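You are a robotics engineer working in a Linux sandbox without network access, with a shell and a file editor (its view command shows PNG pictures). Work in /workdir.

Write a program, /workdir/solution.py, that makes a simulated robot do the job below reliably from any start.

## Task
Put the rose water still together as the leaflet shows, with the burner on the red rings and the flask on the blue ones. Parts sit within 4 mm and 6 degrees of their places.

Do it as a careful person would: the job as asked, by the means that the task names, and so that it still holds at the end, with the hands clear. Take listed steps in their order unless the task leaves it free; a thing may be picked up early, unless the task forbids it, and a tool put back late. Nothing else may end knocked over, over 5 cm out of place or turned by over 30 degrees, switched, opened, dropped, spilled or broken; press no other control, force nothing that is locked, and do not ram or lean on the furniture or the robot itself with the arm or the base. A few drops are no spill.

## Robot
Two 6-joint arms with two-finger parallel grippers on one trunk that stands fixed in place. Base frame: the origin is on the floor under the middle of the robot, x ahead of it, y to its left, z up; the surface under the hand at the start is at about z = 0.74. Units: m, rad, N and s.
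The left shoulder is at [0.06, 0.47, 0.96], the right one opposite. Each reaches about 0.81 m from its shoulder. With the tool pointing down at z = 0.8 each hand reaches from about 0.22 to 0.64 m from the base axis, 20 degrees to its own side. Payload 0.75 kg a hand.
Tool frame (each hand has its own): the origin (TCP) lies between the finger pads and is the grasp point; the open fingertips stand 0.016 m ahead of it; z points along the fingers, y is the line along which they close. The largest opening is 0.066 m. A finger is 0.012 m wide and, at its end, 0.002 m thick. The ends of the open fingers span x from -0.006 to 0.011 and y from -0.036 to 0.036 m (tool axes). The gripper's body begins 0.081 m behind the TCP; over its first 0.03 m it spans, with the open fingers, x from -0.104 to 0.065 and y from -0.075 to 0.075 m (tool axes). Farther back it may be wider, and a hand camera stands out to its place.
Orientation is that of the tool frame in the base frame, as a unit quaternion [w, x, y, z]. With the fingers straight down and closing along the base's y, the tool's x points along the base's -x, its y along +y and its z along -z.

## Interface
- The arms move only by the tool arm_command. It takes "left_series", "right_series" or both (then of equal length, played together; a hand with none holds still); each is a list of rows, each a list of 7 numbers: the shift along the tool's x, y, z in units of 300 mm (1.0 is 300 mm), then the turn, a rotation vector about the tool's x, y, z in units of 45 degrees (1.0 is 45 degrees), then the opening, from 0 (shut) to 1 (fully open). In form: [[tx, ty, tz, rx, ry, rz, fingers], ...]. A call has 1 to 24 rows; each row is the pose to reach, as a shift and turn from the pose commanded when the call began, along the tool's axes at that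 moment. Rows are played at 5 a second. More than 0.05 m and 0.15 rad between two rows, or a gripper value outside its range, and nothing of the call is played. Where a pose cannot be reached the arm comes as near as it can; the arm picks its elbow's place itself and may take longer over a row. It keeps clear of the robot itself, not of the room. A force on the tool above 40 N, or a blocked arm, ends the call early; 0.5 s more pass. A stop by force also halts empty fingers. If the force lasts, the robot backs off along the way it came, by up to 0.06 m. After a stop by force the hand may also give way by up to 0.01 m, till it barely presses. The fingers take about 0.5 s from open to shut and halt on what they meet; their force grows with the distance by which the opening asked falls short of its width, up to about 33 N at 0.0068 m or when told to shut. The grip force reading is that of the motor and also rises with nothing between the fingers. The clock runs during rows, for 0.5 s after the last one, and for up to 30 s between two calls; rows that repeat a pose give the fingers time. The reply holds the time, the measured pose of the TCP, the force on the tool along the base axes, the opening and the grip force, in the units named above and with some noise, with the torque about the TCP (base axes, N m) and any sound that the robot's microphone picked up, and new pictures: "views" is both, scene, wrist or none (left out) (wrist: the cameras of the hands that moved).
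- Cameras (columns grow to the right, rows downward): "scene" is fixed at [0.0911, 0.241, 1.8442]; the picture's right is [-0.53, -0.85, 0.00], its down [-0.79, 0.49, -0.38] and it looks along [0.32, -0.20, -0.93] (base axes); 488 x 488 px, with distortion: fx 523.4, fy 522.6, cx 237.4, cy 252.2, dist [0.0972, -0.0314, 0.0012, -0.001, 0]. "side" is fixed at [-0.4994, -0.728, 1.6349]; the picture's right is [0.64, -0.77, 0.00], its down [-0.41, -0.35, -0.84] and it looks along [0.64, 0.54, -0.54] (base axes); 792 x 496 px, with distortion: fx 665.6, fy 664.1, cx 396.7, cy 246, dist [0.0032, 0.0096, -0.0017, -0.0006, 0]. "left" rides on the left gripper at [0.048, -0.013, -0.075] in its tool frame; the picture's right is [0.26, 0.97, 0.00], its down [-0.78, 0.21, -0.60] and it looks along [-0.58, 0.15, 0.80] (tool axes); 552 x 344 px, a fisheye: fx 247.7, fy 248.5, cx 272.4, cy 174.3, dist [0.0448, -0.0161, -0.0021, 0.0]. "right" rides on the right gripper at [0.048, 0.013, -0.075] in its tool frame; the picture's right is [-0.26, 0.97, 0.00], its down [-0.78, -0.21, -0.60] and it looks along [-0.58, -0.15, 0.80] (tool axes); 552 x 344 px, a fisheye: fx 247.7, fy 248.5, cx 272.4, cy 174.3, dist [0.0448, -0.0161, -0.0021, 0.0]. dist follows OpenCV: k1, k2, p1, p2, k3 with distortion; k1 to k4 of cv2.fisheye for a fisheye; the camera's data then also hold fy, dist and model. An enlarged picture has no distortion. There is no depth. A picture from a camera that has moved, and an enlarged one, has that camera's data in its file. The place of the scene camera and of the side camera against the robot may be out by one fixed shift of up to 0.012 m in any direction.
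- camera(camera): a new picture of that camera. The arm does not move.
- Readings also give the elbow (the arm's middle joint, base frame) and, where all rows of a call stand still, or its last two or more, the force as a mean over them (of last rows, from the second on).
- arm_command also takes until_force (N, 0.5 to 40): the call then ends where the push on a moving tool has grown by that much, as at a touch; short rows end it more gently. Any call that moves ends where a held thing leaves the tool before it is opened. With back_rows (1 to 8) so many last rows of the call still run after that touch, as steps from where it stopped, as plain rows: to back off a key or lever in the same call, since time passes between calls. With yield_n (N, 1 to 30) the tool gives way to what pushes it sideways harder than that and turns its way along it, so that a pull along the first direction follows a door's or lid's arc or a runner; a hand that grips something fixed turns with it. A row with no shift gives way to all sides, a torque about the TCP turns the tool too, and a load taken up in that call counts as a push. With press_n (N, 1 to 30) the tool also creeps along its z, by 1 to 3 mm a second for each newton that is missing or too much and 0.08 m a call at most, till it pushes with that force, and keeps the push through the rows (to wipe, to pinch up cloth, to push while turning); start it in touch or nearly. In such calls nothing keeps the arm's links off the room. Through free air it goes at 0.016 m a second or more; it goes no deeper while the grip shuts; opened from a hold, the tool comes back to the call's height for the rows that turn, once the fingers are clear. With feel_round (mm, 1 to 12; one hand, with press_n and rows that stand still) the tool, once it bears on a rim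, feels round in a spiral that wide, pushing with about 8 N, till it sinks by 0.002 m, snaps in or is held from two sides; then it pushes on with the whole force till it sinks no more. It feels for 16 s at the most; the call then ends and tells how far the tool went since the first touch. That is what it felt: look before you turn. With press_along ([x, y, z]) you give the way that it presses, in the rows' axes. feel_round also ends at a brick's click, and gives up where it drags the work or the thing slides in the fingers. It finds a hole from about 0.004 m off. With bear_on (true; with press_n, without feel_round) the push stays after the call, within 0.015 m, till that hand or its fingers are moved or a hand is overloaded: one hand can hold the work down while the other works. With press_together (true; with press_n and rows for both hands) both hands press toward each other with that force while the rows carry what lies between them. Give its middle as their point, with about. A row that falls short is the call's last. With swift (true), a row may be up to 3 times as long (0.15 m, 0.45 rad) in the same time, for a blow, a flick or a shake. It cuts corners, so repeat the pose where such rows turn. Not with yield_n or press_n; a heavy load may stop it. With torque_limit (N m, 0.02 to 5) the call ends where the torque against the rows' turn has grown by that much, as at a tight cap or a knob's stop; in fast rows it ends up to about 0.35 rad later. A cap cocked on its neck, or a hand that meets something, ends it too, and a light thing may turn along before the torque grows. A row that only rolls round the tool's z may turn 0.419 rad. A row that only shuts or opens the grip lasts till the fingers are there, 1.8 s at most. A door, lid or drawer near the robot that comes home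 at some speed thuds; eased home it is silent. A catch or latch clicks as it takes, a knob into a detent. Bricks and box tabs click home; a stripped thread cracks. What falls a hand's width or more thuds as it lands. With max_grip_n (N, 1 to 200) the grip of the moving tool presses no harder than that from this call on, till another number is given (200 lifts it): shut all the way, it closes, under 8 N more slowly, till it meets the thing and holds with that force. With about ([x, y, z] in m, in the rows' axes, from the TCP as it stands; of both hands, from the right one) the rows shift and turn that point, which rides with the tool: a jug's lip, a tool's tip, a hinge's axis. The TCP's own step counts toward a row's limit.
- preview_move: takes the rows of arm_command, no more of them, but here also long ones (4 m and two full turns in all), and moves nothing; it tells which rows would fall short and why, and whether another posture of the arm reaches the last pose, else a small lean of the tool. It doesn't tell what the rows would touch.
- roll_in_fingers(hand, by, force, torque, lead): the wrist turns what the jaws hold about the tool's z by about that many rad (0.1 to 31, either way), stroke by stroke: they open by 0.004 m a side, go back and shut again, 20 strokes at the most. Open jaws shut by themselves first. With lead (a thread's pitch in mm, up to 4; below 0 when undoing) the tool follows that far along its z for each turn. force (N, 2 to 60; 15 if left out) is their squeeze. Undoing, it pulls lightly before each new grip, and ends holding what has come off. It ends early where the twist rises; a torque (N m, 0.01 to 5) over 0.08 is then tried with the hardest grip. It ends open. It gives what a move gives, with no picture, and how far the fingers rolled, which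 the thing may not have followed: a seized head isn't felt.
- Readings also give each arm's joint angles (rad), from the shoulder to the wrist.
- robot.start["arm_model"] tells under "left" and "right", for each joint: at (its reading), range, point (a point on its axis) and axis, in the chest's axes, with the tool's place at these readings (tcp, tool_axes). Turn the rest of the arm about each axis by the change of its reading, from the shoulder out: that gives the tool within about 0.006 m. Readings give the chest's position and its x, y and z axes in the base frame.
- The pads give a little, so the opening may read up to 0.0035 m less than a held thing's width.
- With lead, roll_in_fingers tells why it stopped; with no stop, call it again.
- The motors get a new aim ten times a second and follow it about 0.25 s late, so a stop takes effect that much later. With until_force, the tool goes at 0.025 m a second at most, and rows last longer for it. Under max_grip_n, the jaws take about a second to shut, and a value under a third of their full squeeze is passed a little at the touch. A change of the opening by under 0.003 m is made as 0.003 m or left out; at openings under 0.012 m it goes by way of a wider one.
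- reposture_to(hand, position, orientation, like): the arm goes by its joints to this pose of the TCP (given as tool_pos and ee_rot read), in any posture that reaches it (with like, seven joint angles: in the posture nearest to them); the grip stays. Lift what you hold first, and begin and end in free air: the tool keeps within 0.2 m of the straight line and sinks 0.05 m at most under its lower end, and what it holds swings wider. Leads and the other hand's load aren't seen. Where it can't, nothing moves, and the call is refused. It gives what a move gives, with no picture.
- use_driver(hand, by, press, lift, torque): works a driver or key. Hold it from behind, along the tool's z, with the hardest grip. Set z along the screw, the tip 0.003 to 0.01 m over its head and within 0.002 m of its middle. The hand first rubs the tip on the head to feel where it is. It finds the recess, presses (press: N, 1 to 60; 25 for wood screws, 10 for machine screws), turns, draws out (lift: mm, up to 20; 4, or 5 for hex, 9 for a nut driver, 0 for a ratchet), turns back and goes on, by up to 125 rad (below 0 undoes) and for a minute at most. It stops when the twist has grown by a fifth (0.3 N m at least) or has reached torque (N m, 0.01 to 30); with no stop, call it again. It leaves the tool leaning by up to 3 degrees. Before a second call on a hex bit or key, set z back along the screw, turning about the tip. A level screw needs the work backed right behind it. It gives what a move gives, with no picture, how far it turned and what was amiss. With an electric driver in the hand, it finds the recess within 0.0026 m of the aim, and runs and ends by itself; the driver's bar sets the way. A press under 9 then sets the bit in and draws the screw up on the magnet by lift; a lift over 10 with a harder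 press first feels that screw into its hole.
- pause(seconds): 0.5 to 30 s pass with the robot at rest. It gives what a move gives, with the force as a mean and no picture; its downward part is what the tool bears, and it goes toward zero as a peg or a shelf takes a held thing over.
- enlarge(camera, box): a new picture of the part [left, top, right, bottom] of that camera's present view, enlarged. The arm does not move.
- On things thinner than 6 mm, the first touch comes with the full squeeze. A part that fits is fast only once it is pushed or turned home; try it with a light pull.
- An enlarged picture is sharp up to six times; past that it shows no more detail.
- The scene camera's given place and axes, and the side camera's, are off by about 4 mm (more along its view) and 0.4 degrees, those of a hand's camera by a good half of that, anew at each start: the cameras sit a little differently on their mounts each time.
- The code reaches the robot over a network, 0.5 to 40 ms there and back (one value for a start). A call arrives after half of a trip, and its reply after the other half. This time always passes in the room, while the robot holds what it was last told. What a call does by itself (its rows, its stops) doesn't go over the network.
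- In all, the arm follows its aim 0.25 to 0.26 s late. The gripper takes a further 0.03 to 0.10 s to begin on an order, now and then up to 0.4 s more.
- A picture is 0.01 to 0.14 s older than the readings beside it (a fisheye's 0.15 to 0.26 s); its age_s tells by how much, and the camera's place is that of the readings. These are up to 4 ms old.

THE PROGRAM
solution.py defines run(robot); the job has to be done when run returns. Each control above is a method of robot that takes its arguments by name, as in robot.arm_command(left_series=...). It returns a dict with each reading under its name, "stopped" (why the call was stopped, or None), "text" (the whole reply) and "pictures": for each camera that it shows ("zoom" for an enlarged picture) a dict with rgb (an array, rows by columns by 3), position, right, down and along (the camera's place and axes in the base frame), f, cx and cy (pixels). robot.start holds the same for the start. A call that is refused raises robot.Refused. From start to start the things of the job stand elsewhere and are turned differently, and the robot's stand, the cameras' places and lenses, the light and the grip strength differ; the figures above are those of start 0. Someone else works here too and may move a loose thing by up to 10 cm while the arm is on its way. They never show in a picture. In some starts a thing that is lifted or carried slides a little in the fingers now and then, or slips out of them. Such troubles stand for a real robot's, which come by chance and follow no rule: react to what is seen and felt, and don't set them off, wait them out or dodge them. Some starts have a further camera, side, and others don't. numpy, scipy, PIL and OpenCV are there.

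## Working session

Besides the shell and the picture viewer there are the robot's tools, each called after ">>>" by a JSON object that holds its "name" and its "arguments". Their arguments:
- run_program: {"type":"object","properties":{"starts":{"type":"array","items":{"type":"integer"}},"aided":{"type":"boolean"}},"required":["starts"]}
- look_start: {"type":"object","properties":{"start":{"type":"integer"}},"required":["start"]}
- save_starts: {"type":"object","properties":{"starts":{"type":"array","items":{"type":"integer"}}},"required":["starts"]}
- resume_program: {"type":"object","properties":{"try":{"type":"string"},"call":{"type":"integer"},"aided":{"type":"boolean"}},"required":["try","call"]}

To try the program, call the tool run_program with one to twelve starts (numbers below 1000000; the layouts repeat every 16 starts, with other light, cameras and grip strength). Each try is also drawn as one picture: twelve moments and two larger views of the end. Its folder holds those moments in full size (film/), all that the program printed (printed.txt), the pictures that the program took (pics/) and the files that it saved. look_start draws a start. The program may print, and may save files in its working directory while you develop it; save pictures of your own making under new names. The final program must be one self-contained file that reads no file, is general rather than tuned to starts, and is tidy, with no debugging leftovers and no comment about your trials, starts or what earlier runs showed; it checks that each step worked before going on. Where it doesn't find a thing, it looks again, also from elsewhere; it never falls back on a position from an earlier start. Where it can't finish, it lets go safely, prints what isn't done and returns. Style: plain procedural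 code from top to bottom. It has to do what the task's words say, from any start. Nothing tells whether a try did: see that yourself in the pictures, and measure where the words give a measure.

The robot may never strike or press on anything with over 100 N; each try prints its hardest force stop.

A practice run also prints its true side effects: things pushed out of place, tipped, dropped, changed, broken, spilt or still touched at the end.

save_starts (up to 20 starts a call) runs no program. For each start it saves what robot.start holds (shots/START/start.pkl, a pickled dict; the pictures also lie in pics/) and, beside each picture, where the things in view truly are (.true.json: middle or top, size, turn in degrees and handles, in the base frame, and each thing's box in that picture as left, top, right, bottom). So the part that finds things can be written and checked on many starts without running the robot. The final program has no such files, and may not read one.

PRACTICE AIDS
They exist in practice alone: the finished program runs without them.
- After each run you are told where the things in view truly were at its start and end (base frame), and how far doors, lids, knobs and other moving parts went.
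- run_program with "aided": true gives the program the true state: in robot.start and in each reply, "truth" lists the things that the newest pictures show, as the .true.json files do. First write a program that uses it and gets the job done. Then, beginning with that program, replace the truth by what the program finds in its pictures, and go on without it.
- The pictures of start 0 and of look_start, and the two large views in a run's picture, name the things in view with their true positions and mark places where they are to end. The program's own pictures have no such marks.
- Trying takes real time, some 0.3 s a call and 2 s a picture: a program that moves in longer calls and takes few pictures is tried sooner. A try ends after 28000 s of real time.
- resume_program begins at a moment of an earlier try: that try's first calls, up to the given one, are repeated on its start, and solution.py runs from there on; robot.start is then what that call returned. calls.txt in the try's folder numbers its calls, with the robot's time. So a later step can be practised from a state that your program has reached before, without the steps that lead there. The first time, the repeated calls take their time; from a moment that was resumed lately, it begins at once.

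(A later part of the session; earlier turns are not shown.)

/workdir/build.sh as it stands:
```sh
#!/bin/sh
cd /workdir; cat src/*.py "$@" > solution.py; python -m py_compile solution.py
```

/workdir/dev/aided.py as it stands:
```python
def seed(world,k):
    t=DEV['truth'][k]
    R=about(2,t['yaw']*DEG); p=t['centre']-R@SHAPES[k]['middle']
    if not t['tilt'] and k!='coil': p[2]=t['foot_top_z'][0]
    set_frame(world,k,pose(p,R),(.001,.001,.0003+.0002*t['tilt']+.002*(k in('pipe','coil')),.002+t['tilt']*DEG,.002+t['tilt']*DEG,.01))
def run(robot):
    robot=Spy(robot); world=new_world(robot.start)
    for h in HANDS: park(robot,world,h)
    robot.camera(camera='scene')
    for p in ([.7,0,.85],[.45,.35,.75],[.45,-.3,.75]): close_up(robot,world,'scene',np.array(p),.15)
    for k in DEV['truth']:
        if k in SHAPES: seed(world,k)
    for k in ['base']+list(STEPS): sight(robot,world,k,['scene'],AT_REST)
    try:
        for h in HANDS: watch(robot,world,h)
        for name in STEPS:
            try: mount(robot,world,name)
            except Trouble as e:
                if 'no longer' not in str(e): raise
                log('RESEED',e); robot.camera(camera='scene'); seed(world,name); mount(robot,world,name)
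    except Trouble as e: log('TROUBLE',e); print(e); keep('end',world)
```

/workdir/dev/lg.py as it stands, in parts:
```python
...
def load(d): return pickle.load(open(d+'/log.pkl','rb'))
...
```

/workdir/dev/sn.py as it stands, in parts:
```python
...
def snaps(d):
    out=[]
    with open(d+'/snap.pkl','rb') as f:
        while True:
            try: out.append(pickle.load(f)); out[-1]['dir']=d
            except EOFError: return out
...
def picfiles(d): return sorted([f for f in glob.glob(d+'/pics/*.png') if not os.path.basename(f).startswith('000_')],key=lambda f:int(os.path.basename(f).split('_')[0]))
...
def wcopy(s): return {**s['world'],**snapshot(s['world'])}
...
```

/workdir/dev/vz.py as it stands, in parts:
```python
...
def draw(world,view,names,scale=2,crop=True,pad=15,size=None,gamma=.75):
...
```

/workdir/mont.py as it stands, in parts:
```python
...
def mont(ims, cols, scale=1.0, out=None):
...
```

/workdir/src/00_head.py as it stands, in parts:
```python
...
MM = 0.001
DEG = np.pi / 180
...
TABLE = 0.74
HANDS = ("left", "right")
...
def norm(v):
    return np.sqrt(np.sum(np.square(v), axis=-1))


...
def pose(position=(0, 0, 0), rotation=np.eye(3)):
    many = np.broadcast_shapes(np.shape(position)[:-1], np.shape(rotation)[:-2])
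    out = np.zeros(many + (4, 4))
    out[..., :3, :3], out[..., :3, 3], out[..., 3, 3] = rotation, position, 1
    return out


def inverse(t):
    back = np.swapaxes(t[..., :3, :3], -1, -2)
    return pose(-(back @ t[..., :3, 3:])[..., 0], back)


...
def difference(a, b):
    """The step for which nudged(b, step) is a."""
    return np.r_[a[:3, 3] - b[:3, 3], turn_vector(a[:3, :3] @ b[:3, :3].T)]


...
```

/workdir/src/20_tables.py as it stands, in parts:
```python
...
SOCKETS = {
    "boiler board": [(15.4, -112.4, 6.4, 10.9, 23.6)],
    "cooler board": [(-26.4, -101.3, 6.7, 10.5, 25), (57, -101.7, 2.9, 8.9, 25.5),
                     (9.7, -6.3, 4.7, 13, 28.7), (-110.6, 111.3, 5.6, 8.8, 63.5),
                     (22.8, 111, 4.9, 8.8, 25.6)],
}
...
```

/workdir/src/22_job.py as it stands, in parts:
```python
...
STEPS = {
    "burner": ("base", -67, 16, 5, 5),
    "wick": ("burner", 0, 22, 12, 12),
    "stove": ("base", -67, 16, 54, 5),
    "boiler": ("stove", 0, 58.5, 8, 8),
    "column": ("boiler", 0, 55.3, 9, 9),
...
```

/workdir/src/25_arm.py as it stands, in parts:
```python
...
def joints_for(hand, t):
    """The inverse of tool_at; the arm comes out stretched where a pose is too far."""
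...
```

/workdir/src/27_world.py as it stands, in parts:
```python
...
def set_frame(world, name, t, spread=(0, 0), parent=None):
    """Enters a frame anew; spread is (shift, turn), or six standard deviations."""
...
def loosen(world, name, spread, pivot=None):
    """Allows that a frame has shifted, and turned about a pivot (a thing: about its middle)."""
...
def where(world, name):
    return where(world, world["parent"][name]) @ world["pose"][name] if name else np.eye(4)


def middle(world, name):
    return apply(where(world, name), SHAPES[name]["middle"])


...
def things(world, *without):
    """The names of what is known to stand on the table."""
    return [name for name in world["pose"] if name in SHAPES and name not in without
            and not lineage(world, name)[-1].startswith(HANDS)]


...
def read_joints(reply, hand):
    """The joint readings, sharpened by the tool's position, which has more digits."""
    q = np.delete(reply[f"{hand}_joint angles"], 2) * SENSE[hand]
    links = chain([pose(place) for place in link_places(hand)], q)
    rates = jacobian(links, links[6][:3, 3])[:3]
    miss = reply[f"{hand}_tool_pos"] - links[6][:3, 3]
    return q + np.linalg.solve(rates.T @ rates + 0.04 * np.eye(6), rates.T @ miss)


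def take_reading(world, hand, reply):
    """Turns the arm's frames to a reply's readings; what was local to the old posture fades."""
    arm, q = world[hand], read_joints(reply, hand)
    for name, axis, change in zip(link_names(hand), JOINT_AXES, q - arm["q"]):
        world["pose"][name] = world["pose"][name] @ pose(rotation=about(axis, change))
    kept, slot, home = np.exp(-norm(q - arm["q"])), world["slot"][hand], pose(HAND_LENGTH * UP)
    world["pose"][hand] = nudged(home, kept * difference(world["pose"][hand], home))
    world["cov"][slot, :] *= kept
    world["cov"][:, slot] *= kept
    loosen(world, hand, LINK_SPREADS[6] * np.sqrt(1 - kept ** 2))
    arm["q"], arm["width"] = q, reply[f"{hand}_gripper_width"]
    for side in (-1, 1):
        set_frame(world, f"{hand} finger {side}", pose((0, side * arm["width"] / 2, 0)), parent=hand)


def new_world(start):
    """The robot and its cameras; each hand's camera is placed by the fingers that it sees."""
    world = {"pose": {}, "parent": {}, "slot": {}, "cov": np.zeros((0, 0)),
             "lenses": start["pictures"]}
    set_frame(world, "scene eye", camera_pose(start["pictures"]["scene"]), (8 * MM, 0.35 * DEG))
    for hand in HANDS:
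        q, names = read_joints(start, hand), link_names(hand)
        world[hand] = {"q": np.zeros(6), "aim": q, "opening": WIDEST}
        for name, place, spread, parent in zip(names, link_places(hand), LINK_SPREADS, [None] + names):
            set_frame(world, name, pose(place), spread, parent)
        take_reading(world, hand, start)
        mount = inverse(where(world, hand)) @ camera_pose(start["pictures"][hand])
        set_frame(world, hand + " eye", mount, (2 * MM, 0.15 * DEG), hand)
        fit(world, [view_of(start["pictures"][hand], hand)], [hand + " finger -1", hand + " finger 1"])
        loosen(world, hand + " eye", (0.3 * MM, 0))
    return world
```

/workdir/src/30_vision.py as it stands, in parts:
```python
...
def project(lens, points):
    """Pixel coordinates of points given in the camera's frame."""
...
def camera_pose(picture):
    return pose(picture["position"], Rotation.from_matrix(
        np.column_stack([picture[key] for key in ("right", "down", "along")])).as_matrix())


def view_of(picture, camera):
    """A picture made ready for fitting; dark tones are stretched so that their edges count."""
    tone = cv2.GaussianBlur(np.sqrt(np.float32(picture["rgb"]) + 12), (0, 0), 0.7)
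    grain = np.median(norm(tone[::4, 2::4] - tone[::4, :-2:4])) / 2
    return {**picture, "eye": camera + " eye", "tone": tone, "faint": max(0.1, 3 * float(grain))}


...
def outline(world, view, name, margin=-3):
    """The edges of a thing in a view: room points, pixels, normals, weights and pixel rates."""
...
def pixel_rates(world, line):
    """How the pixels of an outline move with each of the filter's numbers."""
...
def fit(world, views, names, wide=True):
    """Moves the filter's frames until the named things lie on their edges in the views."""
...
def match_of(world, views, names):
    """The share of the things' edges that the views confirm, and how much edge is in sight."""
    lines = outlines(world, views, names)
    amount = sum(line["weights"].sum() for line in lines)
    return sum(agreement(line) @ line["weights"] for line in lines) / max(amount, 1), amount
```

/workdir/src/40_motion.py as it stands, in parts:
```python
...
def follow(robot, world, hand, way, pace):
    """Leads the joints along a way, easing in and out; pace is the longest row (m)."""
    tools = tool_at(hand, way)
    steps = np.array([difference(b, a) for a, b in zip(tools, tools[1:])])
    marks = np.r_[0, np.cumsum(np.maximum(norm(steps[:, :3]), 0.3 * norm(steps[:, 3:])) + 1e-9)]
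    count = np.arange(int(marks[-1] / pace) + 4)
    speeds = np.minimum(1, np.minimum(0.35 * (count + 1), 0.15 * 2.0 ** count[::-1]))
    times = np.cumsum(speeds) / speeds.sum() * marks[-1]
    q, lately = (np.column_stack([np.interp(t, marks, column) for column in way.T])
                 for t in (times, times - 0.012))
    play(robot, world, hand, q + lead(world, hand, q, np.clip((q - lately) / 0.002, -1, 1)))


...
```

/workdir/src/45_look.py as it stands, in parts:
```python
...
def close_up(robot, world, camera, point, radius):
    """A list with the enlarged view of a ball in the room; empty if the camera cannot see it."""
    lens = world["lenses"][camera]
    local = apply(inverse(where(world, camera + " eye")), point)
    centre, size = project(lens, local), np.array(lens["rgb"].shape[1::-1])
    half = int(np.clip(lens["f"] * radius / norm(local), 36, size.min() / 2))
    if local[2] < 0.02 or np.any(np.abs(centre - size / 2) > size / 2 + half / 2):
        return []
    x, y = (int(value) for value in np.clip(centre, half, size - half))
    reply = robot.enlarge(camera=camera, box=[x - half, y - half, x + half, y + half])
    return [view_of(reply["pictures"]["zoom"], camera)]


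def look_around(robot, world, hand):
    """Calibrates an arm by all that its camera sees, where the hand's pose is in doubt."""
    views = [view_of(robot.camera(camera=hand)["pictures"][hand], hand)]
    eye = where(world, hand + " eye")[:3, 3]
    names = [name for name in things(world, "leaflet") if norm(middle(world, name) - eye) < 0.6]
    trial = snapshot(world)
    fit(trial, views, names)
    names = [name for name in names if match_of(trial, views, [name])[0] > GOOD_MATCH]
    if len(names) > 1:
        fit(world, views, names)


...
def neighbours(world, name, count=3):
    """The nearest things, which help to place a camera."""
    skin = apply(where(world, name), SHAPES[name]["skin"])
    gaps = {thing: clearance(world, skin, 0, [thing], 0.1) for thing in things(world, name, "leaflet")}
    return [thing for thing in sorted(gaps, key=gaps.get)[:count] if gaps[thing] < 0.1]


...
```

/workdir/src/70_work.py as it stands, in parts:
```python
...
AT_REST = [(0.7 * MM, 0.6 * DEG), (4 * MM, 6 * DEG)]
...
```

View /workdir/v/a.png

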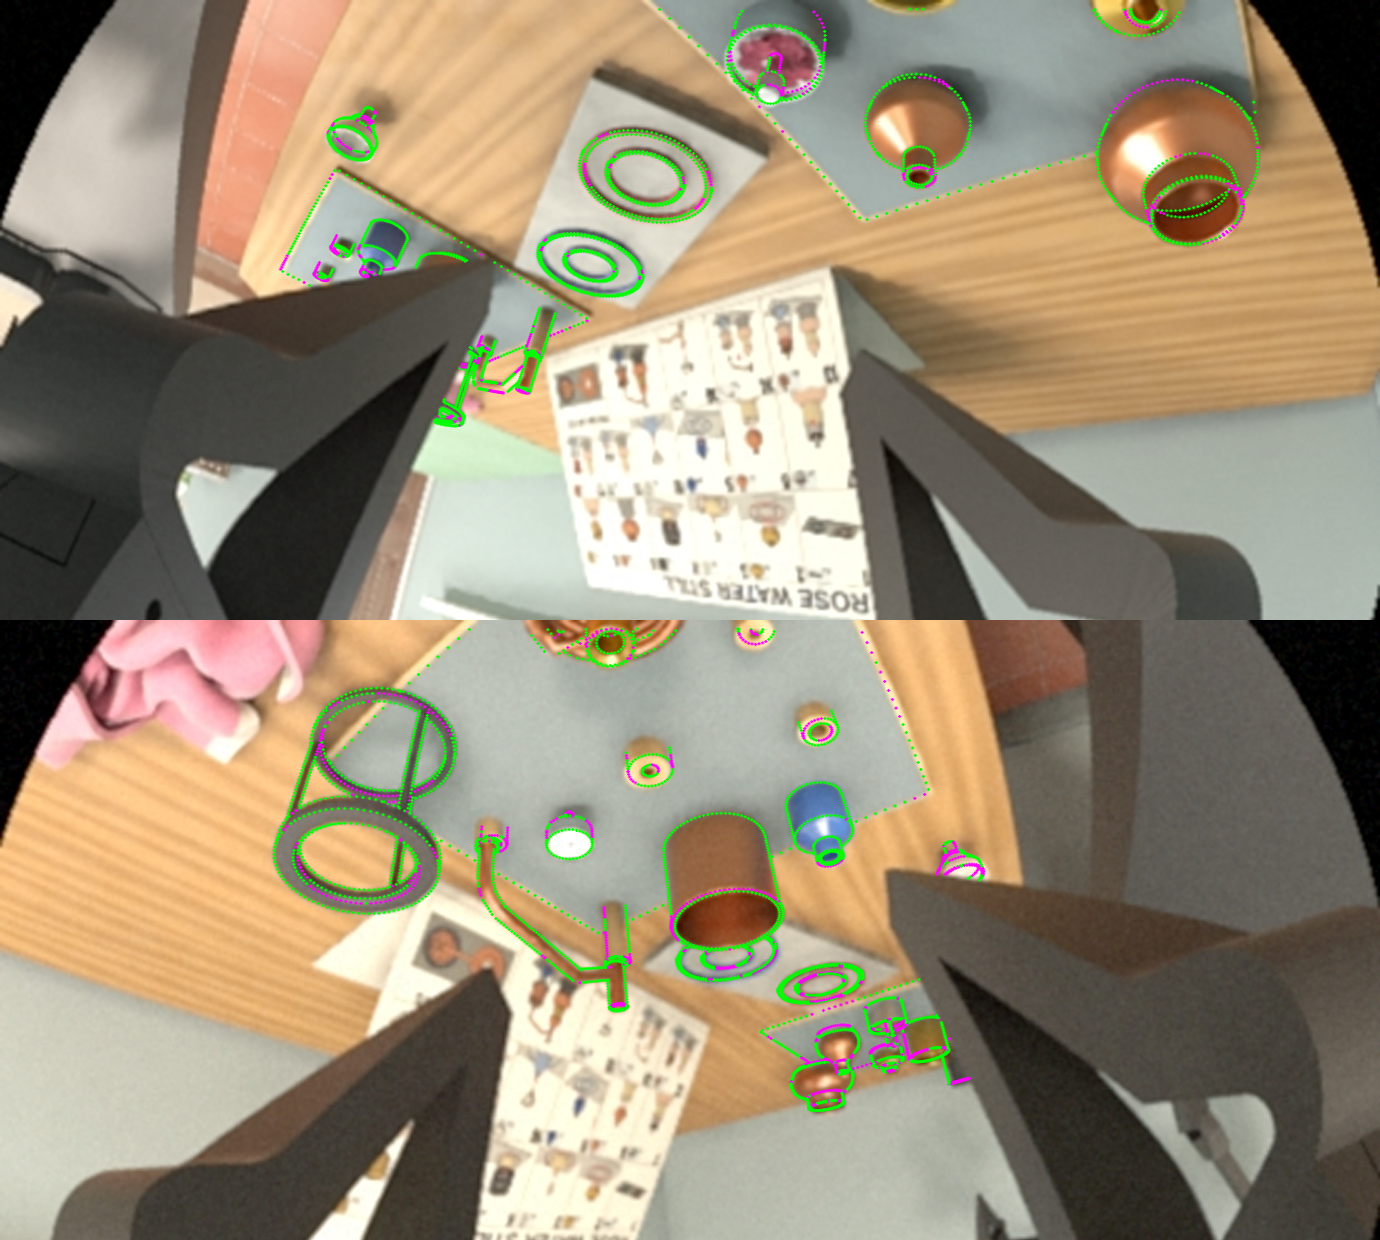

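```bash
cd /workdir && python - <<'E'
def sub(f,a,b):
    s=open(f).read(); assert a in s,(f,a); open(f,'w').write(s.replace(a,b))
sub('src/27_world.py','''def take_reading(world, hand, reply):
    """Turns the arm's frames to a reply's readings; what was local to the old posture fades."""
    arm, q = world[hand], read_joints(reply, hand)
''','''def turn_arm(world, hand, q):
    """Turns the arm's frames to new joint readings; what was local to the old posture fades."""
    arm = world[hand]
''')
sub('src/27_world.py','''    arm["q"], arm["width"] = q, reply[f"{hand}_gripper_width"]
    for side in (-1, 1):
        set_frame(world, f"{hand} finger {side}", pose((0, side * arm["width"] / 2, 0)), parent=hand)
''','''    arm["q"] = q


def take_reading(world, hand, reply):
    turn_arm(world, hand, read_joints(reply, hand))
    width = world[hand]["width"] = reply[f"{hand}_gripper_width"]
    for side in (-1, 1):
        set_frame(world, f"{hand} finger {side}", pose((0, side * width / 2, 0)), parent=hand)


def take_view(world, camera, picture):
    """A hand camera's picture comes with a fresh reading of its arm."""
    if camera in HANDS:
        tool = camera_pose(picture) @ inverse(world[camera]["mount"])
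        turn_arm(world, camera, joints_for(camera, tool))
        loosen(world, camera, (0.15 * MM, 0.001))
    return view_of(picture, camera)
''')
sub('src/27_world.py','''        mount = inverse(where(world, hand)) @ camera_pose(start["pictures"][hand])
        set_frame(world, hand + " eye", mount, (2 * MM, 0.15 * DEG), hand)
''','''        world[hand]["mount"] = inverse(where(world, hand)) @ camera_pose(start["pictures"][hand])
        set_frame(world, hand + " eye", world[hand]["mount"], (2 * MM, 0.15 * DEG), hand)
''')
sub('src/45_look.py','[view_of(reply["pictures"]["zoom"], camera)]','[take_view(world, camera, reply["pictures"]["zoom"])]')
sub('src/45_look.py','[view_of(robot.camera(camera=hand)["pictures"][hand], hand)]','[take_view(world, hand, robot.camera(camera=hand)["pictures"][hand])]')
sub('src/45_look.py','things(world, name, "leaflet")}','things(world, name, "leaflet", *SOCKETS)}')
sub('src/40_motion.py','''    times = np.cumsum(speeds) / speeds.sum() * marks[-1]
''','''    times = np.cumsum(np.r_[speeds, np.zeros(4 if marks[-1] > 0.06 else 1)]) / speeds.sum() * marks[-1]
''')
sub('dev/aided.py',"def run(","    if k not in STEPS: set_frame(world,k,pose([*p[:2],TABLE],R),(.001,.001,0,0,0,.01))\ndef run(")
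sub('dev/aided.py',"['scene'],AT_REST)","['scene'],AT_REST if k in STEPS else [(0,0)])")
sub('dev/aided.py',"robot.camera(camera='scene'); seed","close_up(robot,world,'scene',middle(world,name),.12); robot.camera(camera='left'); robot.camera(camera='right'); seed")
open('dev/ed.py','w').write('''def sub(f,a,b):
    s=open(f).read(); assert a in s,(f,a); open(f,'w').write(s.replace(a,b))
def cut(f,a,b,new):
    s=open(f).read(); i=s.index(a); j=s.index(b,i+1) if b else len(s); open(f,'w').write(s[:i]+new+s[j:])
''')
E
./build.sh dev/hooks.py dev/aided.py
```

```text
(no output)
```

>>> {"name": "run_program", "arguments": {"starts": [8,7,14,1], "aided": true}}

```text
start 8: the program ran to its end; ended at 404 s after 348 calls; force stops 0; side effects: still tripod is still touched; picture: runs/019_start8/film.png
truly, at the start (base frame, m): still base middle [0.478, 0.051, 0.751], turned -90.0 degrees; spirit burner middle [0.312, 0.237, 0.767], turned 18.0 degrees; wick holder middle [0.437, 0.445, 0.765], turned -115.0 degrees; stove ring middle [0.36, 0.493, 0.78], turned 106.0 degrees; copper boiler middle [0.579, 0.424, 0.782], turned 64.0 degrees; brass column middle [0.385, 0.349, 0.776], turned 100.0 degrees; petal basket middle [0.422, 0.245, 0.777], turned -91.0 degrees; onion dome middle [0.502, 0.295, 0.779], turned -56.0 degrees; blue flask middle [0.384, -0.133, 0.775], turned -22.0 degrees; small funnel middle [0.314, -0.104, 0.757], turned -177.0 degrees; tripod middle [0.328, -0.252, 0.795], turned 57.0 degrees; cooling bucket middle [0.48, -0.17, 0.785], turned -81.0 degrees; cooling coil middle [0.483, -0.351, 0.801], turned 61.0 degrees; swan neck pipe middle [0.55, -0.219, 0.797], turned -90.0 degrees; thermometer middle [0.298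, -0.353, 0.764], turned 58.0 degrees; boiler board middle [0.433, 0.34, 0.752], turned -91.0 degrees
truly, at the end (base frame, m): still base middle [0.478, 0.051, 0.751], turned -90.0 degrees; spirit burner middle [0.478, 0.116, 0.773], turned -98.0 degrees; wick holder middle [0.478, 0.116, 0.793], turned -138.0 degrees; stove ring middle [0.479, 0.116, 0.789], turned 6.0 degrees; copper boiler middle [0.478, 0.116, 0.847], turned 22.0 degrees; brass column middle [0.478, 0.115, 0.896], turned -23.0 degrees; petal basket middle [0.477, 0.115, 0.909], turned -98.0 degrees; onion dome middle [0.477, 0.115, 0.943], turned -83.0 degrees; blue flask middle [0.478, -0.019, 0.781], turned 44.0 degrees; small funnel middle [0.478, -0.018, 0.811], turned -106.0 degrees; tripod middle [0.478, -0.018, 0.801], turned 149.0 degrees; cooling bucket middle [0.48, -0.17, 0.785], turned -81.0 degrees; cooling coil middle [0.483, -0.351, 0.801], turned 61.0 degrees; swan neck pipe middle [0.55, -0.219, 0.797], turned -90.0 degrees; thermometer middle [0.298, -0.353, 0.764], turned 58.0 degrees; still leaflet middle [0.703, 0.042, 0.873], turned -90.0 degrees
the tripod does not go in

start 7: the program ran to its end; ended at 65 s after 68 calls; force stops 0; side effects: still wick is still touched; picture: runs/019_start7/film.png
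truly, at the start (base frame, m): still base middle [0.487, 0.091, 0.751], turned -69.0 degrees; spirit burner middle [0.471, 0.47, 0.767], turned -104.0 degrees; wick holder middle [0.305, 0.433, 0.765], turned 121.0 degrees; stove ring middle [0.352, 0.536, 0.781], turned 124.0 degrees; copper boiler middle [0.581, 0.468, 0.782], turned 79.0 degrees; brass column middle [0.397, 0.388, 0.776], turned -30.0 degrees; petal basket middle [0.428, 0.293, 0.777], turned -90.0 degrees; onion dome middle [0.508, 0.332, 0.779], turned 35.0 degrees; blue flask middle [0.366, -0.116, 0.775], turned -36.0 degrees; small funnel middle [0.288, 0.014, 0.757], turned -150.0 degrees; tripod middle [0.541, -0.33, 0.795], turned 91.0 degrees; cooling bucket middle [0.443, -0.12, 0.785], turned -90.0 degrees; cooling coil middle [0.367, -0.345, 0.801], turned -19.0 degrees; swan neck pipe middle [0.55, -0.169, 0.797], turned -90.0 degrees; thermometer middle [0.502, -0.208, 0.764], turned -39.0 degrees; boiler board middle [0.438, 0.388, 0.752], turned -90.0 degrees
truly, at the end (base frame, m): still base middle [0.487, 0.091, 0.751], turned -69.0 degrees; spirit burner middle [0.463, 0.151, 0.773], turned -144.0 degrees; wick holder middle [0.464, 0.151, 0.814], turned 81.0 degrees; stove ring middle [0.352, 0.536, 0.781], turned 124.0 degrees; copper boiler middle [0.581, 0.468, 0.782], turned 79.0 degrees; brass column middle [0.397, 0.388, 0.776], turned -30.0 degrees; petal basket middle [0.428, 0.293, 0.777], turned -90.0 degrees; onion dome middle [0.508, 0.332, 0.779], turned 35.0 degrees; blue flask middle [0.366, -0.116, 0.775], turned -36.0 degrees; small funnel middle [0.288, 0.014, 0.757], turned -150.0 degrees; tripod middle [0.541, -0.33, 0.795], turned 91.0 degrees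; cooling bucket middle [0.443, -0.12, 0.785], turned -90.0 degrees; cooling coil middle [0.367, -0.345, 0.801], turned -19.0 degrees; swan neck pipe middle [0.55, -0.169, 0.797], turned -90.0 degrees; thermometer middle [0.502, -0.208, 0.764], turned -39.0 degrees; boiler board middle [0.438, 0.388, 0.752], turned -90.0 degrees
the wick is not seen in the fingers

start 14: the program ran to its end; ended at 561 s after 446 calls; force stops 0; side effects: none; picture: runs/019_start14/film.png
truly, at the start (base frame, m): still base middle [0.455, 0.098, 0.751], turned 176.0 degrees; spirit burner middle [0.325, 0.262, 0.767], turned 30.0 degrees; wick holder middle [0.464, 0.298, 0.765], turned -21.0 degrees; stove ring middle [0.294, 0.421, 0.783], turned 45.0 degrees; copper boiler middle [0.604, 0.44, 0.778], turned 120.0 degrees; brass column middle [0.406, 0.46, 0.776], turned -130.0 degrees; petal basket middle [0.468, 0.364, 0.777], turned 97.0 degrees; onion dome middle [0.464, 0.232, 0.779], turned -123.0 degrees; blue flask middle [0.436, -0.169, 0.775], turned -122.0 degrees; small funnel middle [0.33, -0.214, 0.767], turned -24.0 degrees; tripod middle [0.53, -0.368, 0.795], turned -160.0 degrees; cooling bucket middle [0.335, -0.051, 0.775], turned -168.0 degrees; cooling coil middle [0.454, -0.257, 0.801], turned 167.0 degrees; swan neck pipe middle [0.543, -0.22, 0.797], turned -87.0 degrees; thermometer middle [0.282, -0.334, 0.754], turned -62.0 degrees; boiler board middle [0.438, 0.338, 0.752], turned -90.0 degrees
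truly, at the end (base frame, m): still base middle [0.455, 0.098, 0.751], turned 176.0 degrees; spirit burner middle [0.518, 0.093, 0.773], turned 138.0 degrees; wick holder middle [0.519, 0.093, 0.793], turned 41.0 degrees; stove ring middle [0.518, 0.094, 0.789], turned 145.0 degrees; copper boiler middle [0.519, 0.093, 0.847], turned 79.0 degrees; brass column middle [0.518, 0.093, 0.896], turned 78.0 degrees; petal basket middle [0.518, 0.092, 0.909], turned 151.0 degrees; onion dome middle [0.518, 0.092, 0.943], turned -72.0 degrees; blue flask middle [0.385, 0.104, 0.781], turned -35.0 degrees; small funnel middle [0.385, 0.104, 0.811], turned 108.0 degrees; tripod middle [0.385, 0.103, 0.801], turned 175.0 degrees; cooling bucket middle [0.386, 0.103, 0.875], turned -146.0 degrees; cooling coil middle [0.386, 0.103, 0.884], turned 136.0 degrees; swan neck pipe middle [0.452, 0.098, 0.967], turned 175.0 degrees; thermometer middle [0.519, 0.091, 1.01], turned 70.0 degrees; boiler board middle [0.438, 0.338, 0.752], turned -90.0 degrees

start 1: the program ran to its end; ended at 280 s after 241 calls; force stops 0; side effects: none; picture: runs/019_start1/film.png
truly, at the start (base frame, m): still base middle [0.437, 0.058, 0.751], turned -90.0 degrees; spirit burner middle [0.304, 0.273, 0.767], turned -81.0 degrees; wick holder middle [0.28, 0.47, 0.755], turned 53.0 degrees; stove ring middle [0.353, 0.445, 0.783], turned -95.0 degrees; copper boiler middle [0.544, 0.424, 0.782], turned 129.0 degrees; brass column middle [0.363, 0.349, 0.776], turned 116.0 degrees; petal basket middle [0.412, 0.264, 0.777], turned -95.0 degrees; onion dome middle [0.514, 0.285, 0.779], turned -95.0 degrees; blue flask middle [0.245, -0.183, 0.759], turned 82.0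 degrees; small funnel middle [0.331, -0.103, 0.757], turned 112.0 degrees; tripod middle [0.503, -0.354, 0.795], turned -90.0 degrees; cooling bucket middle [0.458, -0.153, 0.785], turned 123.0 degrees; cooling coil middle [0.39, -0.276, 0.801], turned 122.0 degrees; swan neck pipe middle [0.55, -0.219, 0.797], turned -90.0 degrees; thermometer middle [0.388, -0.39, 0.764], turned -140.0 degrees; boiler board middle [0.43, 0.358, 0.752], turned -95.0 degrees
truly, at the end (base frame, m): still base middle [0.437, 0.058, 0.751], turned -90.0 degrees; spirit burner middle [0.437, 0.122, 0.773], turned -91.0 degrees; wick holder middle [0.437, 0.122, 0.793], turned 29.0 degrees; stove ring middle [0.437, 0.123, 0.789], turned 114.0 degrees; copper boiler middle [0.437, 0.123, 0.847], turned 89.0 degrees; brass column middle [0.438, 0.122, 0.896], turned 90.0 degrees; petal basket middle [0.438, 0.122, 0.909], turned -121.0 degrees; onion dome middle [0.438, 0.122, 0.943], turned -113.0 degrees; blue flask middle [0.245, -0.183, 0.759], turned 82.0 degrees; small funnel middle [0.331, -0.103, 0.757], turned 112.0 degrees; tripod middle [0.503, -0.354, 0.795], turned -90.0 degrees; cooling bucket middle [0.458, -0.153, 0.785], turned 123.0 degrees; cooling coil middle [0.39, -0.276, 0.801], turned 122.0 degrees; swan neck pipe middle [0.55, -0.219, 0.797], turned -90.0 degrees; thermometer middle [0.388, -0.39, 0.764], turned -140.0 degrees; cooler board middle [0.438, -0.262, 0.771], turned -90.0 degrees
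the flask is no longer where it was
```

```bash
cd /workdir && awk '/GRASP tripod/,/XX/' runs/019_start8/log.txt | grep -E "see|around" | head -9| cut -c1-150; grep -E "wick" runs/019_start7/log.txt | tail -n 4;  grep -E "DONE" runs/019_start8/log.txt | cut -c1-50; python dev/sn.py 4 400 19:7:999,65 19:8:999,303
```

```text
288 p131   around right [-1.2  0.1  1.1 -6.8  0.3  1. ]
289 p132   see tripod r0.84/459 d [0.1 0.2 0.4] [-0.1 -0.   0.1] hands 0.0 0.1 
291 p133   see tripod r0.84/431 d [-0.2  0.  -0.4] [ 0.1  0.  -0. ] hands 0.0 0.1 
297 p134   see tripod r0.88/394 d [-1.3  0.4  0.4] [-0.6 -0.  -1.4] hands 0.0 0.3 
301 p136   see tripod l0.84/406 r0.43/374 d [-1.1  0.5 -6. ] [ 0.   1.  -0.2] hands 0.6 1.1 off [-2.7 -3.3 89.8] 1.6
308 p138   see tripod l0.77/279 r0.49/348 d [-0.2  0.2 -0.3] [-0.2 -0.   0.3] hands 0.6 0.7 off [-0.9  2.  15.4] 0.4
312 p140   see tripod l0.71/274 r0.47/350 d [ 1.3  0.  -1.8] [0.5 2.1 0.6] hands 0.3 0.4 off [-0.5 -0.5  7.5] 1.5
315 p142   see tripod l0.72/277 r0.46/351 d [0.1 0.1 0.1] [-0.1  0.1  0.2] hands 0.2 0.2 off [-0.8 -0.9  7.1] 0.7
319 p144   see tripod l0.72/273 r0.47/355 d [ 0.8  0.4 -0.5] [-0.2  1.3  0.2] hands 0.2 0.2 off [-0.5 -0.2  6.9] 1.0
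62 p37   see wick l0.66/51 d [-0.3  0.5  0.6] [-0.1  0.9  0. ] hands 0.2 0.0 
65 p39   see wick l0.63/51 r0.21/42 d [ 0.2  0.  -0.4] [ 0.3  0.5 -0. ] hands 0.5 0.3 off [ 0.7 -0.2 27.3] 0.5
68 p41   NOTSEEN wick l0.60/51 r0.20/42 d [0. 0. 0.] [0. 0. 0.] hands 0.0 0.0 off [ 0.8  0.3 19.4] 0.1
68 p41 TROUBLE the wick is not seen in the fingers
53 p33 DONE burner [-0.2 -0.2 -0.9] 0.9 {'centre':
83 p45 DONE wick [-0.1 -0.5 -0.4] 1.2 {'centre': [
113 p57 DONE stove [-0.2 -0.6 -0.4] 0.5 {'centre':
142 p69 DONE boiler [ 1.  -0.6  0.6] 0.5 {'centre'
170 p81 DONE column [0.7 0.3 0.8] 0.6 {'centre': [
199 p93 DONE basket [ 1.  -0.5  0.9] 0.6 {'centre'
227 p105 DONE dome [-0.1  0.2  0.9] 0.6 {'centre':
256 p118 DONE flask [ 0.6 -0.9 -0.5] 1.1 {'centre'
285 p130 DONE funnel [-0.5  0.3 -1.2] 0.7 {'centre
```

View /workdir/v/a.png

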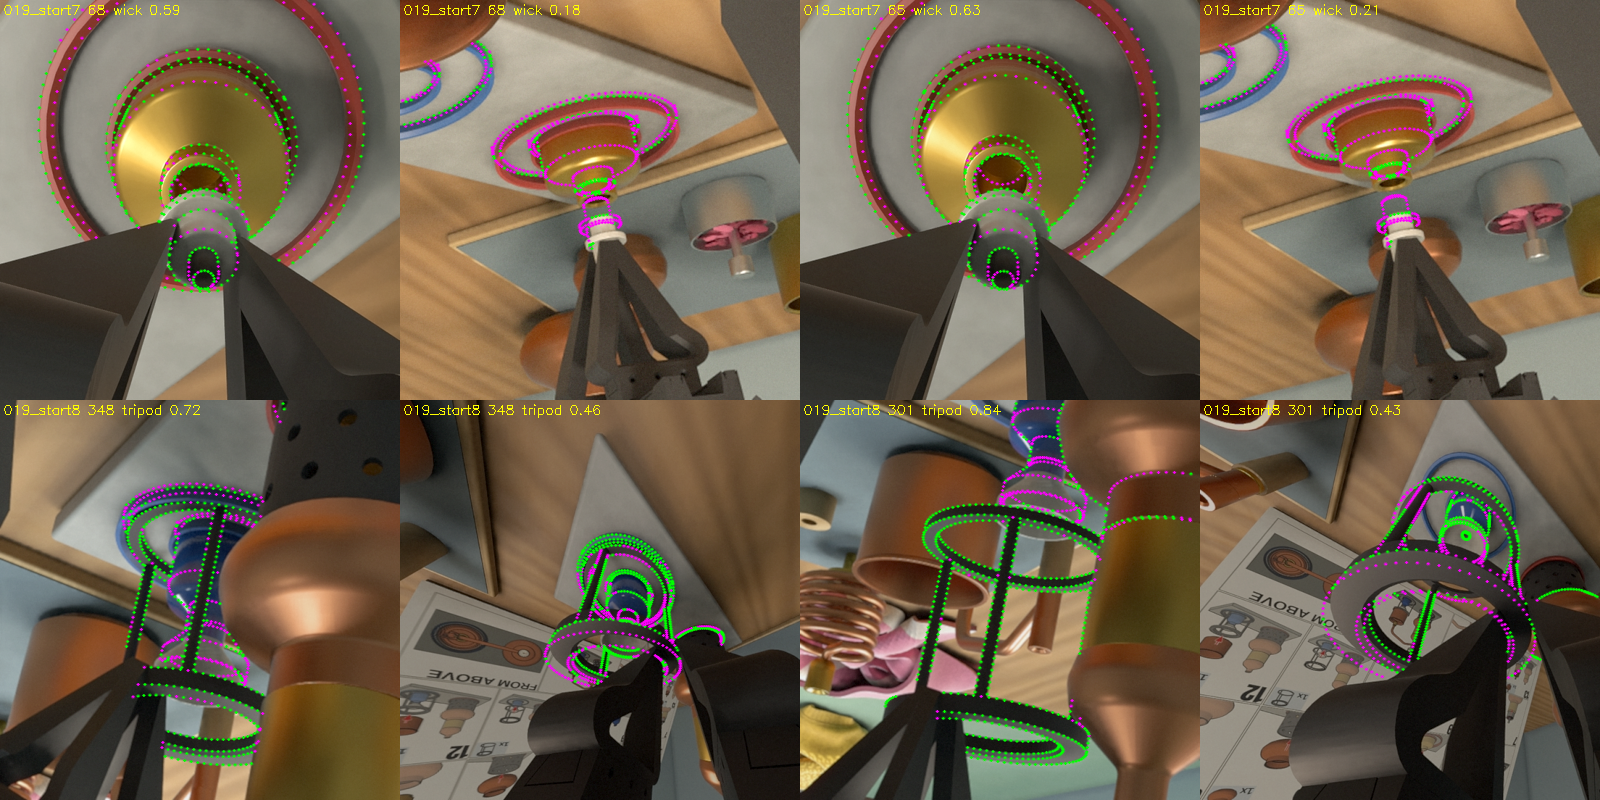

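```bash
cd /workdir && cat > dev/t.py <<'E'
from sn import *
for d in ('runs/019_start7','runs/019_start8','runs/019_start14'):
  F=picfiles(d); last={}
  k=0
  for f in F[19:]:
    j=json.load(open(f[:-3]+'json')); j['im']=cv2.imread(f,0); nm=os.path.basename(f)
    if 'zoom' not in nm: last[nm.split('_')[1]]=j; j['n']=0; continue
    for h,r in last.items():
        if norm(np.subtract(r['position'],j['position']))<.002 and r['n']<1 and k<7:
            r['n']+=1; k+=1
            n=j['im'].shape[0]; u,v=np.meshgrid(np.arange(n),np.arange(n)); P=np.stack([(u+.5-j['cx'])/j['f'],(v+.5-j['cy'])/j.get('fy',j['f']),np.ones_like(u)],-1)
            w=cv2.remap(r['im'],np.float32(project(r,P)),None,cv2.INTER_CUBIC); z=cv2.GaussianBlur(j['im'],(0,0),j['f']/r['f']*.7)
            s,c=cv2.phaseCorrelate(np.float32(w),np.float32(z),cv2.createHanningWindow((n,n),cv2.CV_32F))
            print(nm,h,'shift mrad',np.array(s)/j['f']*1e3,'%.2f'%c,'dir',P[n//2,n//2,:2],'read',difference(camera_pose(j),camera_pose(r))[3:]*1e3)
E
python dev/t.py; grep -E "see|around" runs/019_start7/log.txt | sed -n '16,26p' | cut -c1-150
```

```text
031_zoom.png left.png shift mrad [0.31 1.47] 0.64 dir [-0.02 -0.37] read [-0.03  0.    0.04]
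043_zoom.png right.png shift mrad [ 2.36 -0.09] 0.11 dir [ 0.25 -0.11] read [ 0.07 -0.02 -0.24]
061_zoom.png left.png shift mrad [ 1.02 -0.82] 0.46 dir [-0.02 -0.38] read [0. 0. 0.]
032_zoom.png left.png shift mrad [1.56 0.18] 0.60 dir [-0.03 -0.4 ] read [0. 0. 0.]
046_zoom.png right.png shift mrad [-17.43 -15.14] 0.01 dir [ 0.13 -0.03] read [ 0.12 -0.19 -0.34]
064_zoom.png left.png shift mrad [1.33 1.91] 0.36 dir [-0.01 -0.38] read [0. 0. 0.]
100_zoom.png left.png shift mrad [0.4  0.29] 0.77 dir [ 0.42 -0.39] read [0. 0. 0.]
135_zoom.png left.png shift mrad [0.44 1.78] 0.85 dir [ 0.01 -0.31] read [0. 0. 0.]
168_zoom.png left.png shift mrad [0.24 0.25] 0.69 dir [ 0.03 -0.37] read [0. 0. 0.]
199_zoom.png left.png shift mrad [ 0.1  -1.12] 0.53 dir [ 0.   -0.41] read [0. 0. 0.]
031_zoom.png left.png shift mrad [1.23 0.5 ] 0.87 dir [ 0.01 -0.41] read [0. 0. 0.]
045_zoom.png right.png shift mrad [-0.01 -1.89] 0.09 dir [ 0.04 -0.02] read [ 0.09 -0.01 -0.41]
064_zoom.png left.png shift mrad [ 1.07 -0.09] 0.47 dir [ 0.03 -0.42] read [0. 0. 0.]
096_zoom.png left.png shift mrad [0.66 0.47] 1.06 dir [-0.38 -0.36] read [0. 0. 0.]
131_zoom.png left.png shift mrad [0.46 0.82] 1.03 dir [ 0.05 -0.33] read [0. 0. 0.]
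164_zoom.png left.png shift mrad [0.41 0.72] 0.97 dir [ 0.05 -0.37] read [0. 0. 0.]
195_zoom.png left.png shift mrad [0.68 1.25] 0.70 dir [ 0.03 -0.4 ] read [0. 0. 0.]
23 p20   around left [  5.5   0.4  11.6 -71.9  10.8 107.4]
25 p21   around right [  0.3  -9.6   3.7  19.1 -40.7 -55.7]
28 p22   around left [-3.5  0.5 -4.3 -2.   1.4 -0. ]
29 p23   see burner l0.78/119 d [-0.3  0.1  0.5] [-0.3 -0.1 -0. ] hands 0.0 0.0 
31 p24   see burner l0.80/115 d [ 0.   0.2 -0. ] [-0.1  0.  -0. ] hands 0.1 0.0 
36 p25   see burner l0.78/111 d [ 0.2  0.1 -0.2] [ 0.5 -0.  -0.1] hands 0.4 0.0 
39 p27   see burner l0.73/111 r0.19/66 d [ 0.1 -0.  -0.2] [ 0.1  0.3 -0. ] hands 1.5 0.3 off [-3.2  3.7 18.7] 1.0
42 p29   see burner l0.69/112 r0.33/65 d [-0.3 -0.   0.6] [-0.5  0.2  0.1] hands 0.7 0.1 off [ 0.8 -0.3 11.2] 0.6
46 p31   see burner l0.71/100 r0.37/40 d [ 0.3  0.  -0.8] [ 0.2 -0.5 -0. ] hands 0.4 0.2 off [-0.9  0.3 -0.4] 0.3
51 p33   see burner l0.67/113 r0.38/71 d [-0.  -0.3 -0. ] [ 0.   0.1 -0. ] hands 0.8 0.2 off [-0.9  0.3 -0.4] 0.2
54 p34   around left [ 0.3  0.3 -0.3 -1.4  5.1 -0.3]
```

```bash
cd /workdir && cat > dev/t.py <<'E'
from sn import *
ims=[]
for d,h,k in (('runs/019_start7','right',0),('runs/019_start7','left',0),('runs/019_start14','right',0)):
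    s=[s for s in snaps(d) if s['kind']=='mount'][k]; w=wcopy(s)
    f=sorted(glob.glob(d+'/pics/*_%s.json'%h))[1]; v=view_of({**json.load(open(f)),'rgb':cv2.imread(f[:-4]+'png')[:,:,::-1]},h)
    N=[n for n in things(w,'leaflet') if match_of(w,[v],[n])[1]>10]; e0=where(w,h+' eye')
    l=outline(w,v,'base'); R=pixel_rates(w,l)[0]; print('sd px at base',np.sqrt(np.diag(R@w['cov']@R.T)),'mount',difference(w['pose'][h+' eye'],w[h]['mount'])*1e3,v['f'],v['dist'])
    print(' '.join('%s %.2f'%(n[:5],match_of(w,[v],[n])[0]) for n in N))
    for i in range(3):
        w['cov']*=0; loosen(w,h+' eye',(.004,.015)); fit(w,[v],N)
        print(difference(where(w,h+' eye'),e0)*1e3)
    print(' '.join('%s %.2f'%(n[:5],match_of(w,[v],[n])[0]) for n in N))
E
python dev/t.py
```

```text
sd px at base [0.14 0.18] mount [-0.95 -2.02  1.08 -0.44  1.21  0.87] 247.7 [0.0448, -0.0161, -0.0021, 0.0]
base 0.58 burne 0.38 stove 0.22 boile 0.44 colum 0.40 baske 0.40 dome 0.39 flask 0.79 funne 0.46 tripo 0.78 bucke 0.76 coil 0.65 pipe 0.72 therm 0.66 boile 0.34 coole 0.72
[ -2.25   4.47   2.93 -14.29  -2.61  -5.42]
[ -2.38   4.48   2.88 -14.33  -3.02  -5.48]
[ -2.45   4.51   2.86 -14.39  -3.2   -5.53]
base 0.62 burne 0.48 stove 0.00 boile 0.63 colum 0.70 baske 0.64 dome 0.64 flask 0.76 funne 0.41 tripo 0.73 bucke 0.71 coil 0.55 pipe 0.73 therm 0.65 boile 0.63 coole 0.71
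sd px at base [0.1  0.08] mount [ 3.17 -0.77 -6.34 -0.37  0.79 -0.51] 247.7 [0.0448, -0.0161, -0.0021, 0.0]
base 0.79 burne 0.71 boile 0.58 baske 0.62 dome 0.69 flask 0.54 funne 0.71 tripo 0.59 bucke 0.49 pipe 0.63 boile 0.85 coole 0.57
[-0.56  2.44 -1.81 -6.91 -3.59 -1.9 ]
[-0.66  2.44 -1.87 -6.96 -3.83 -1.8 ]
[-0.62  2.46 -1.88 -6.99 -3.76 -1.87]
base 0.76 burne 0.71 boile 0.58 baske 0.61 dome 0.69 flask 0.65 funne 0.71 tripo 0.65 bucke 0.55 pipe 0.70 boile 0.85 coole 0.64
sd px at base [0.14 0.2 ] mount [ 0.89  0.35  1.11  0.2   1.19 -1.7 ] 247.7 [0.0448, -0.0161, -0.0021, 0.0]
base 0.60 burne 0.64 wick 0.59 stove 0.70 boile 0.65 colum 0.63 baske 0.51 dome 0.63 flask 0.76 funne 0.59 tripo 0.85 bucke 0.74 coil 0.60 pipe 0.74 boile 0.53 coole 0.70
[ 2.23 -0.19  0.91 -1.58  5.38  3.55]
[ 2.24 -0.21  0.91 -1.57  5.41  3.57]
[ 2.23 -0.21  0.91 -1.56  5.38  3.57]
base 0.66 burne 0.51 wick 0.58 stove 0.58 boile 0.73 colum 0.66 baske 0.61 dome 0.70 flask 0.76 funne 0.60 tripo 0.85 bucke 0.68 coil 0.58 pipe 0.74 boile 0.57 coole 0.71
```

```bash
cd /workdir && cat > dev/t.py <<'E'
from sn import *
ims=[]
for d in sorted(glob.glob('shots/*'),key=lambda d:int(d[6:]))[:16]:
    st=pickle.load(open(d+'/start.pkl','rb')); w=new_world(st); o=d[6:]
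    for h in HANDS:
        v=view_of(st['pictures'][h],h); N=[h+' finger -1',h+' finger 1']
        o+='  %s %s'%((difference(w['pose'][h+' eye'],w[h]['mount'])[:3]*1e3).round(1),[round(float(match_of(w,[v],[n])[0]),2) for n in N])
        if d[6:]=='7': ims.append(draw(w,v,N,3))
    print(o)
mont(ims,1,out='v/a.png')
E
python dev/t.py
```

```text
0  [-0.8 -0.6 -3.1] [0.94, 0.88]  [ 1.5  2.5 -3.2] [0.94, 0.89]
1  [ 0.  -1.5 -2.1] [0.95, 0.85]  [2.1 1.6 0.2] [0.85, 0.93]
2  [ 2.1 -1.6 -3.4] [0.91, 0.88]  [1.8 0.6 1.8] [0.94, 0.91]
3  [ 0.9 -3.1 -2.1] [0.91, 0.85]  [ 0.2  0.7 -0.2] [0.92, 0.91]
4  [-2.9 -0.  -1.3] [0.93, 0.83]  [ 0.6 -0.4 -0. ] [0.94, 0.9]
5  [-3.1 -1.   3.3] [0.93, 0.83]  [-2.9 -0.8  3.7] [0.91, 0.89]
6  [-1.4  2.2 -0.4] [0.94, 0.87]  [ 0.1  0.4 -2.2] [0.89, 0.85]
7  [ 3.2 -0.8 -6.3] [0.95, 0.88]  [-1.  -2.   1.1] [0.91, 0.87]
8  [-0.6 -1.7  0.4] [0.94, 0.9]  [-0.8 -1.8  3.6] [0.93, 0.94]
9  [-1.9  0.4 -2.1] [0.95, 0.86]  [ 2.5 -0.4 -0.7] [0.9, 0.9]
10  [ 0.6  0.8 -1.8] [0.86, 0.71]  [-2.8 -1.7 -1.3] [0.91, 0.92]
11  [ 2.  -0.2 -1.6] [0.93, 0.86]  [ 2.3  0.3 -3.1] [0.84, 0.9]
12  [-1.5  0.1 -1.8] [0.94, 0.82]  [-0.8 -1.4  0.1] [0.85, 0.93]
13  [ 1.2  0.3 -0.6] [0.93, 0.88]  [ 2.1 -2.6 -3.6] [0.93, 0.92]
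14  [-2.  -3.2  0.9] [0.88, 0.85]  [0.9 0.3 1.1] [0.9, 0.89]
15  [-0.4 -0.5  0.6] [0.94, 0.9]  [-5.2  1.5  3.8] [0.87, 0.9]
```

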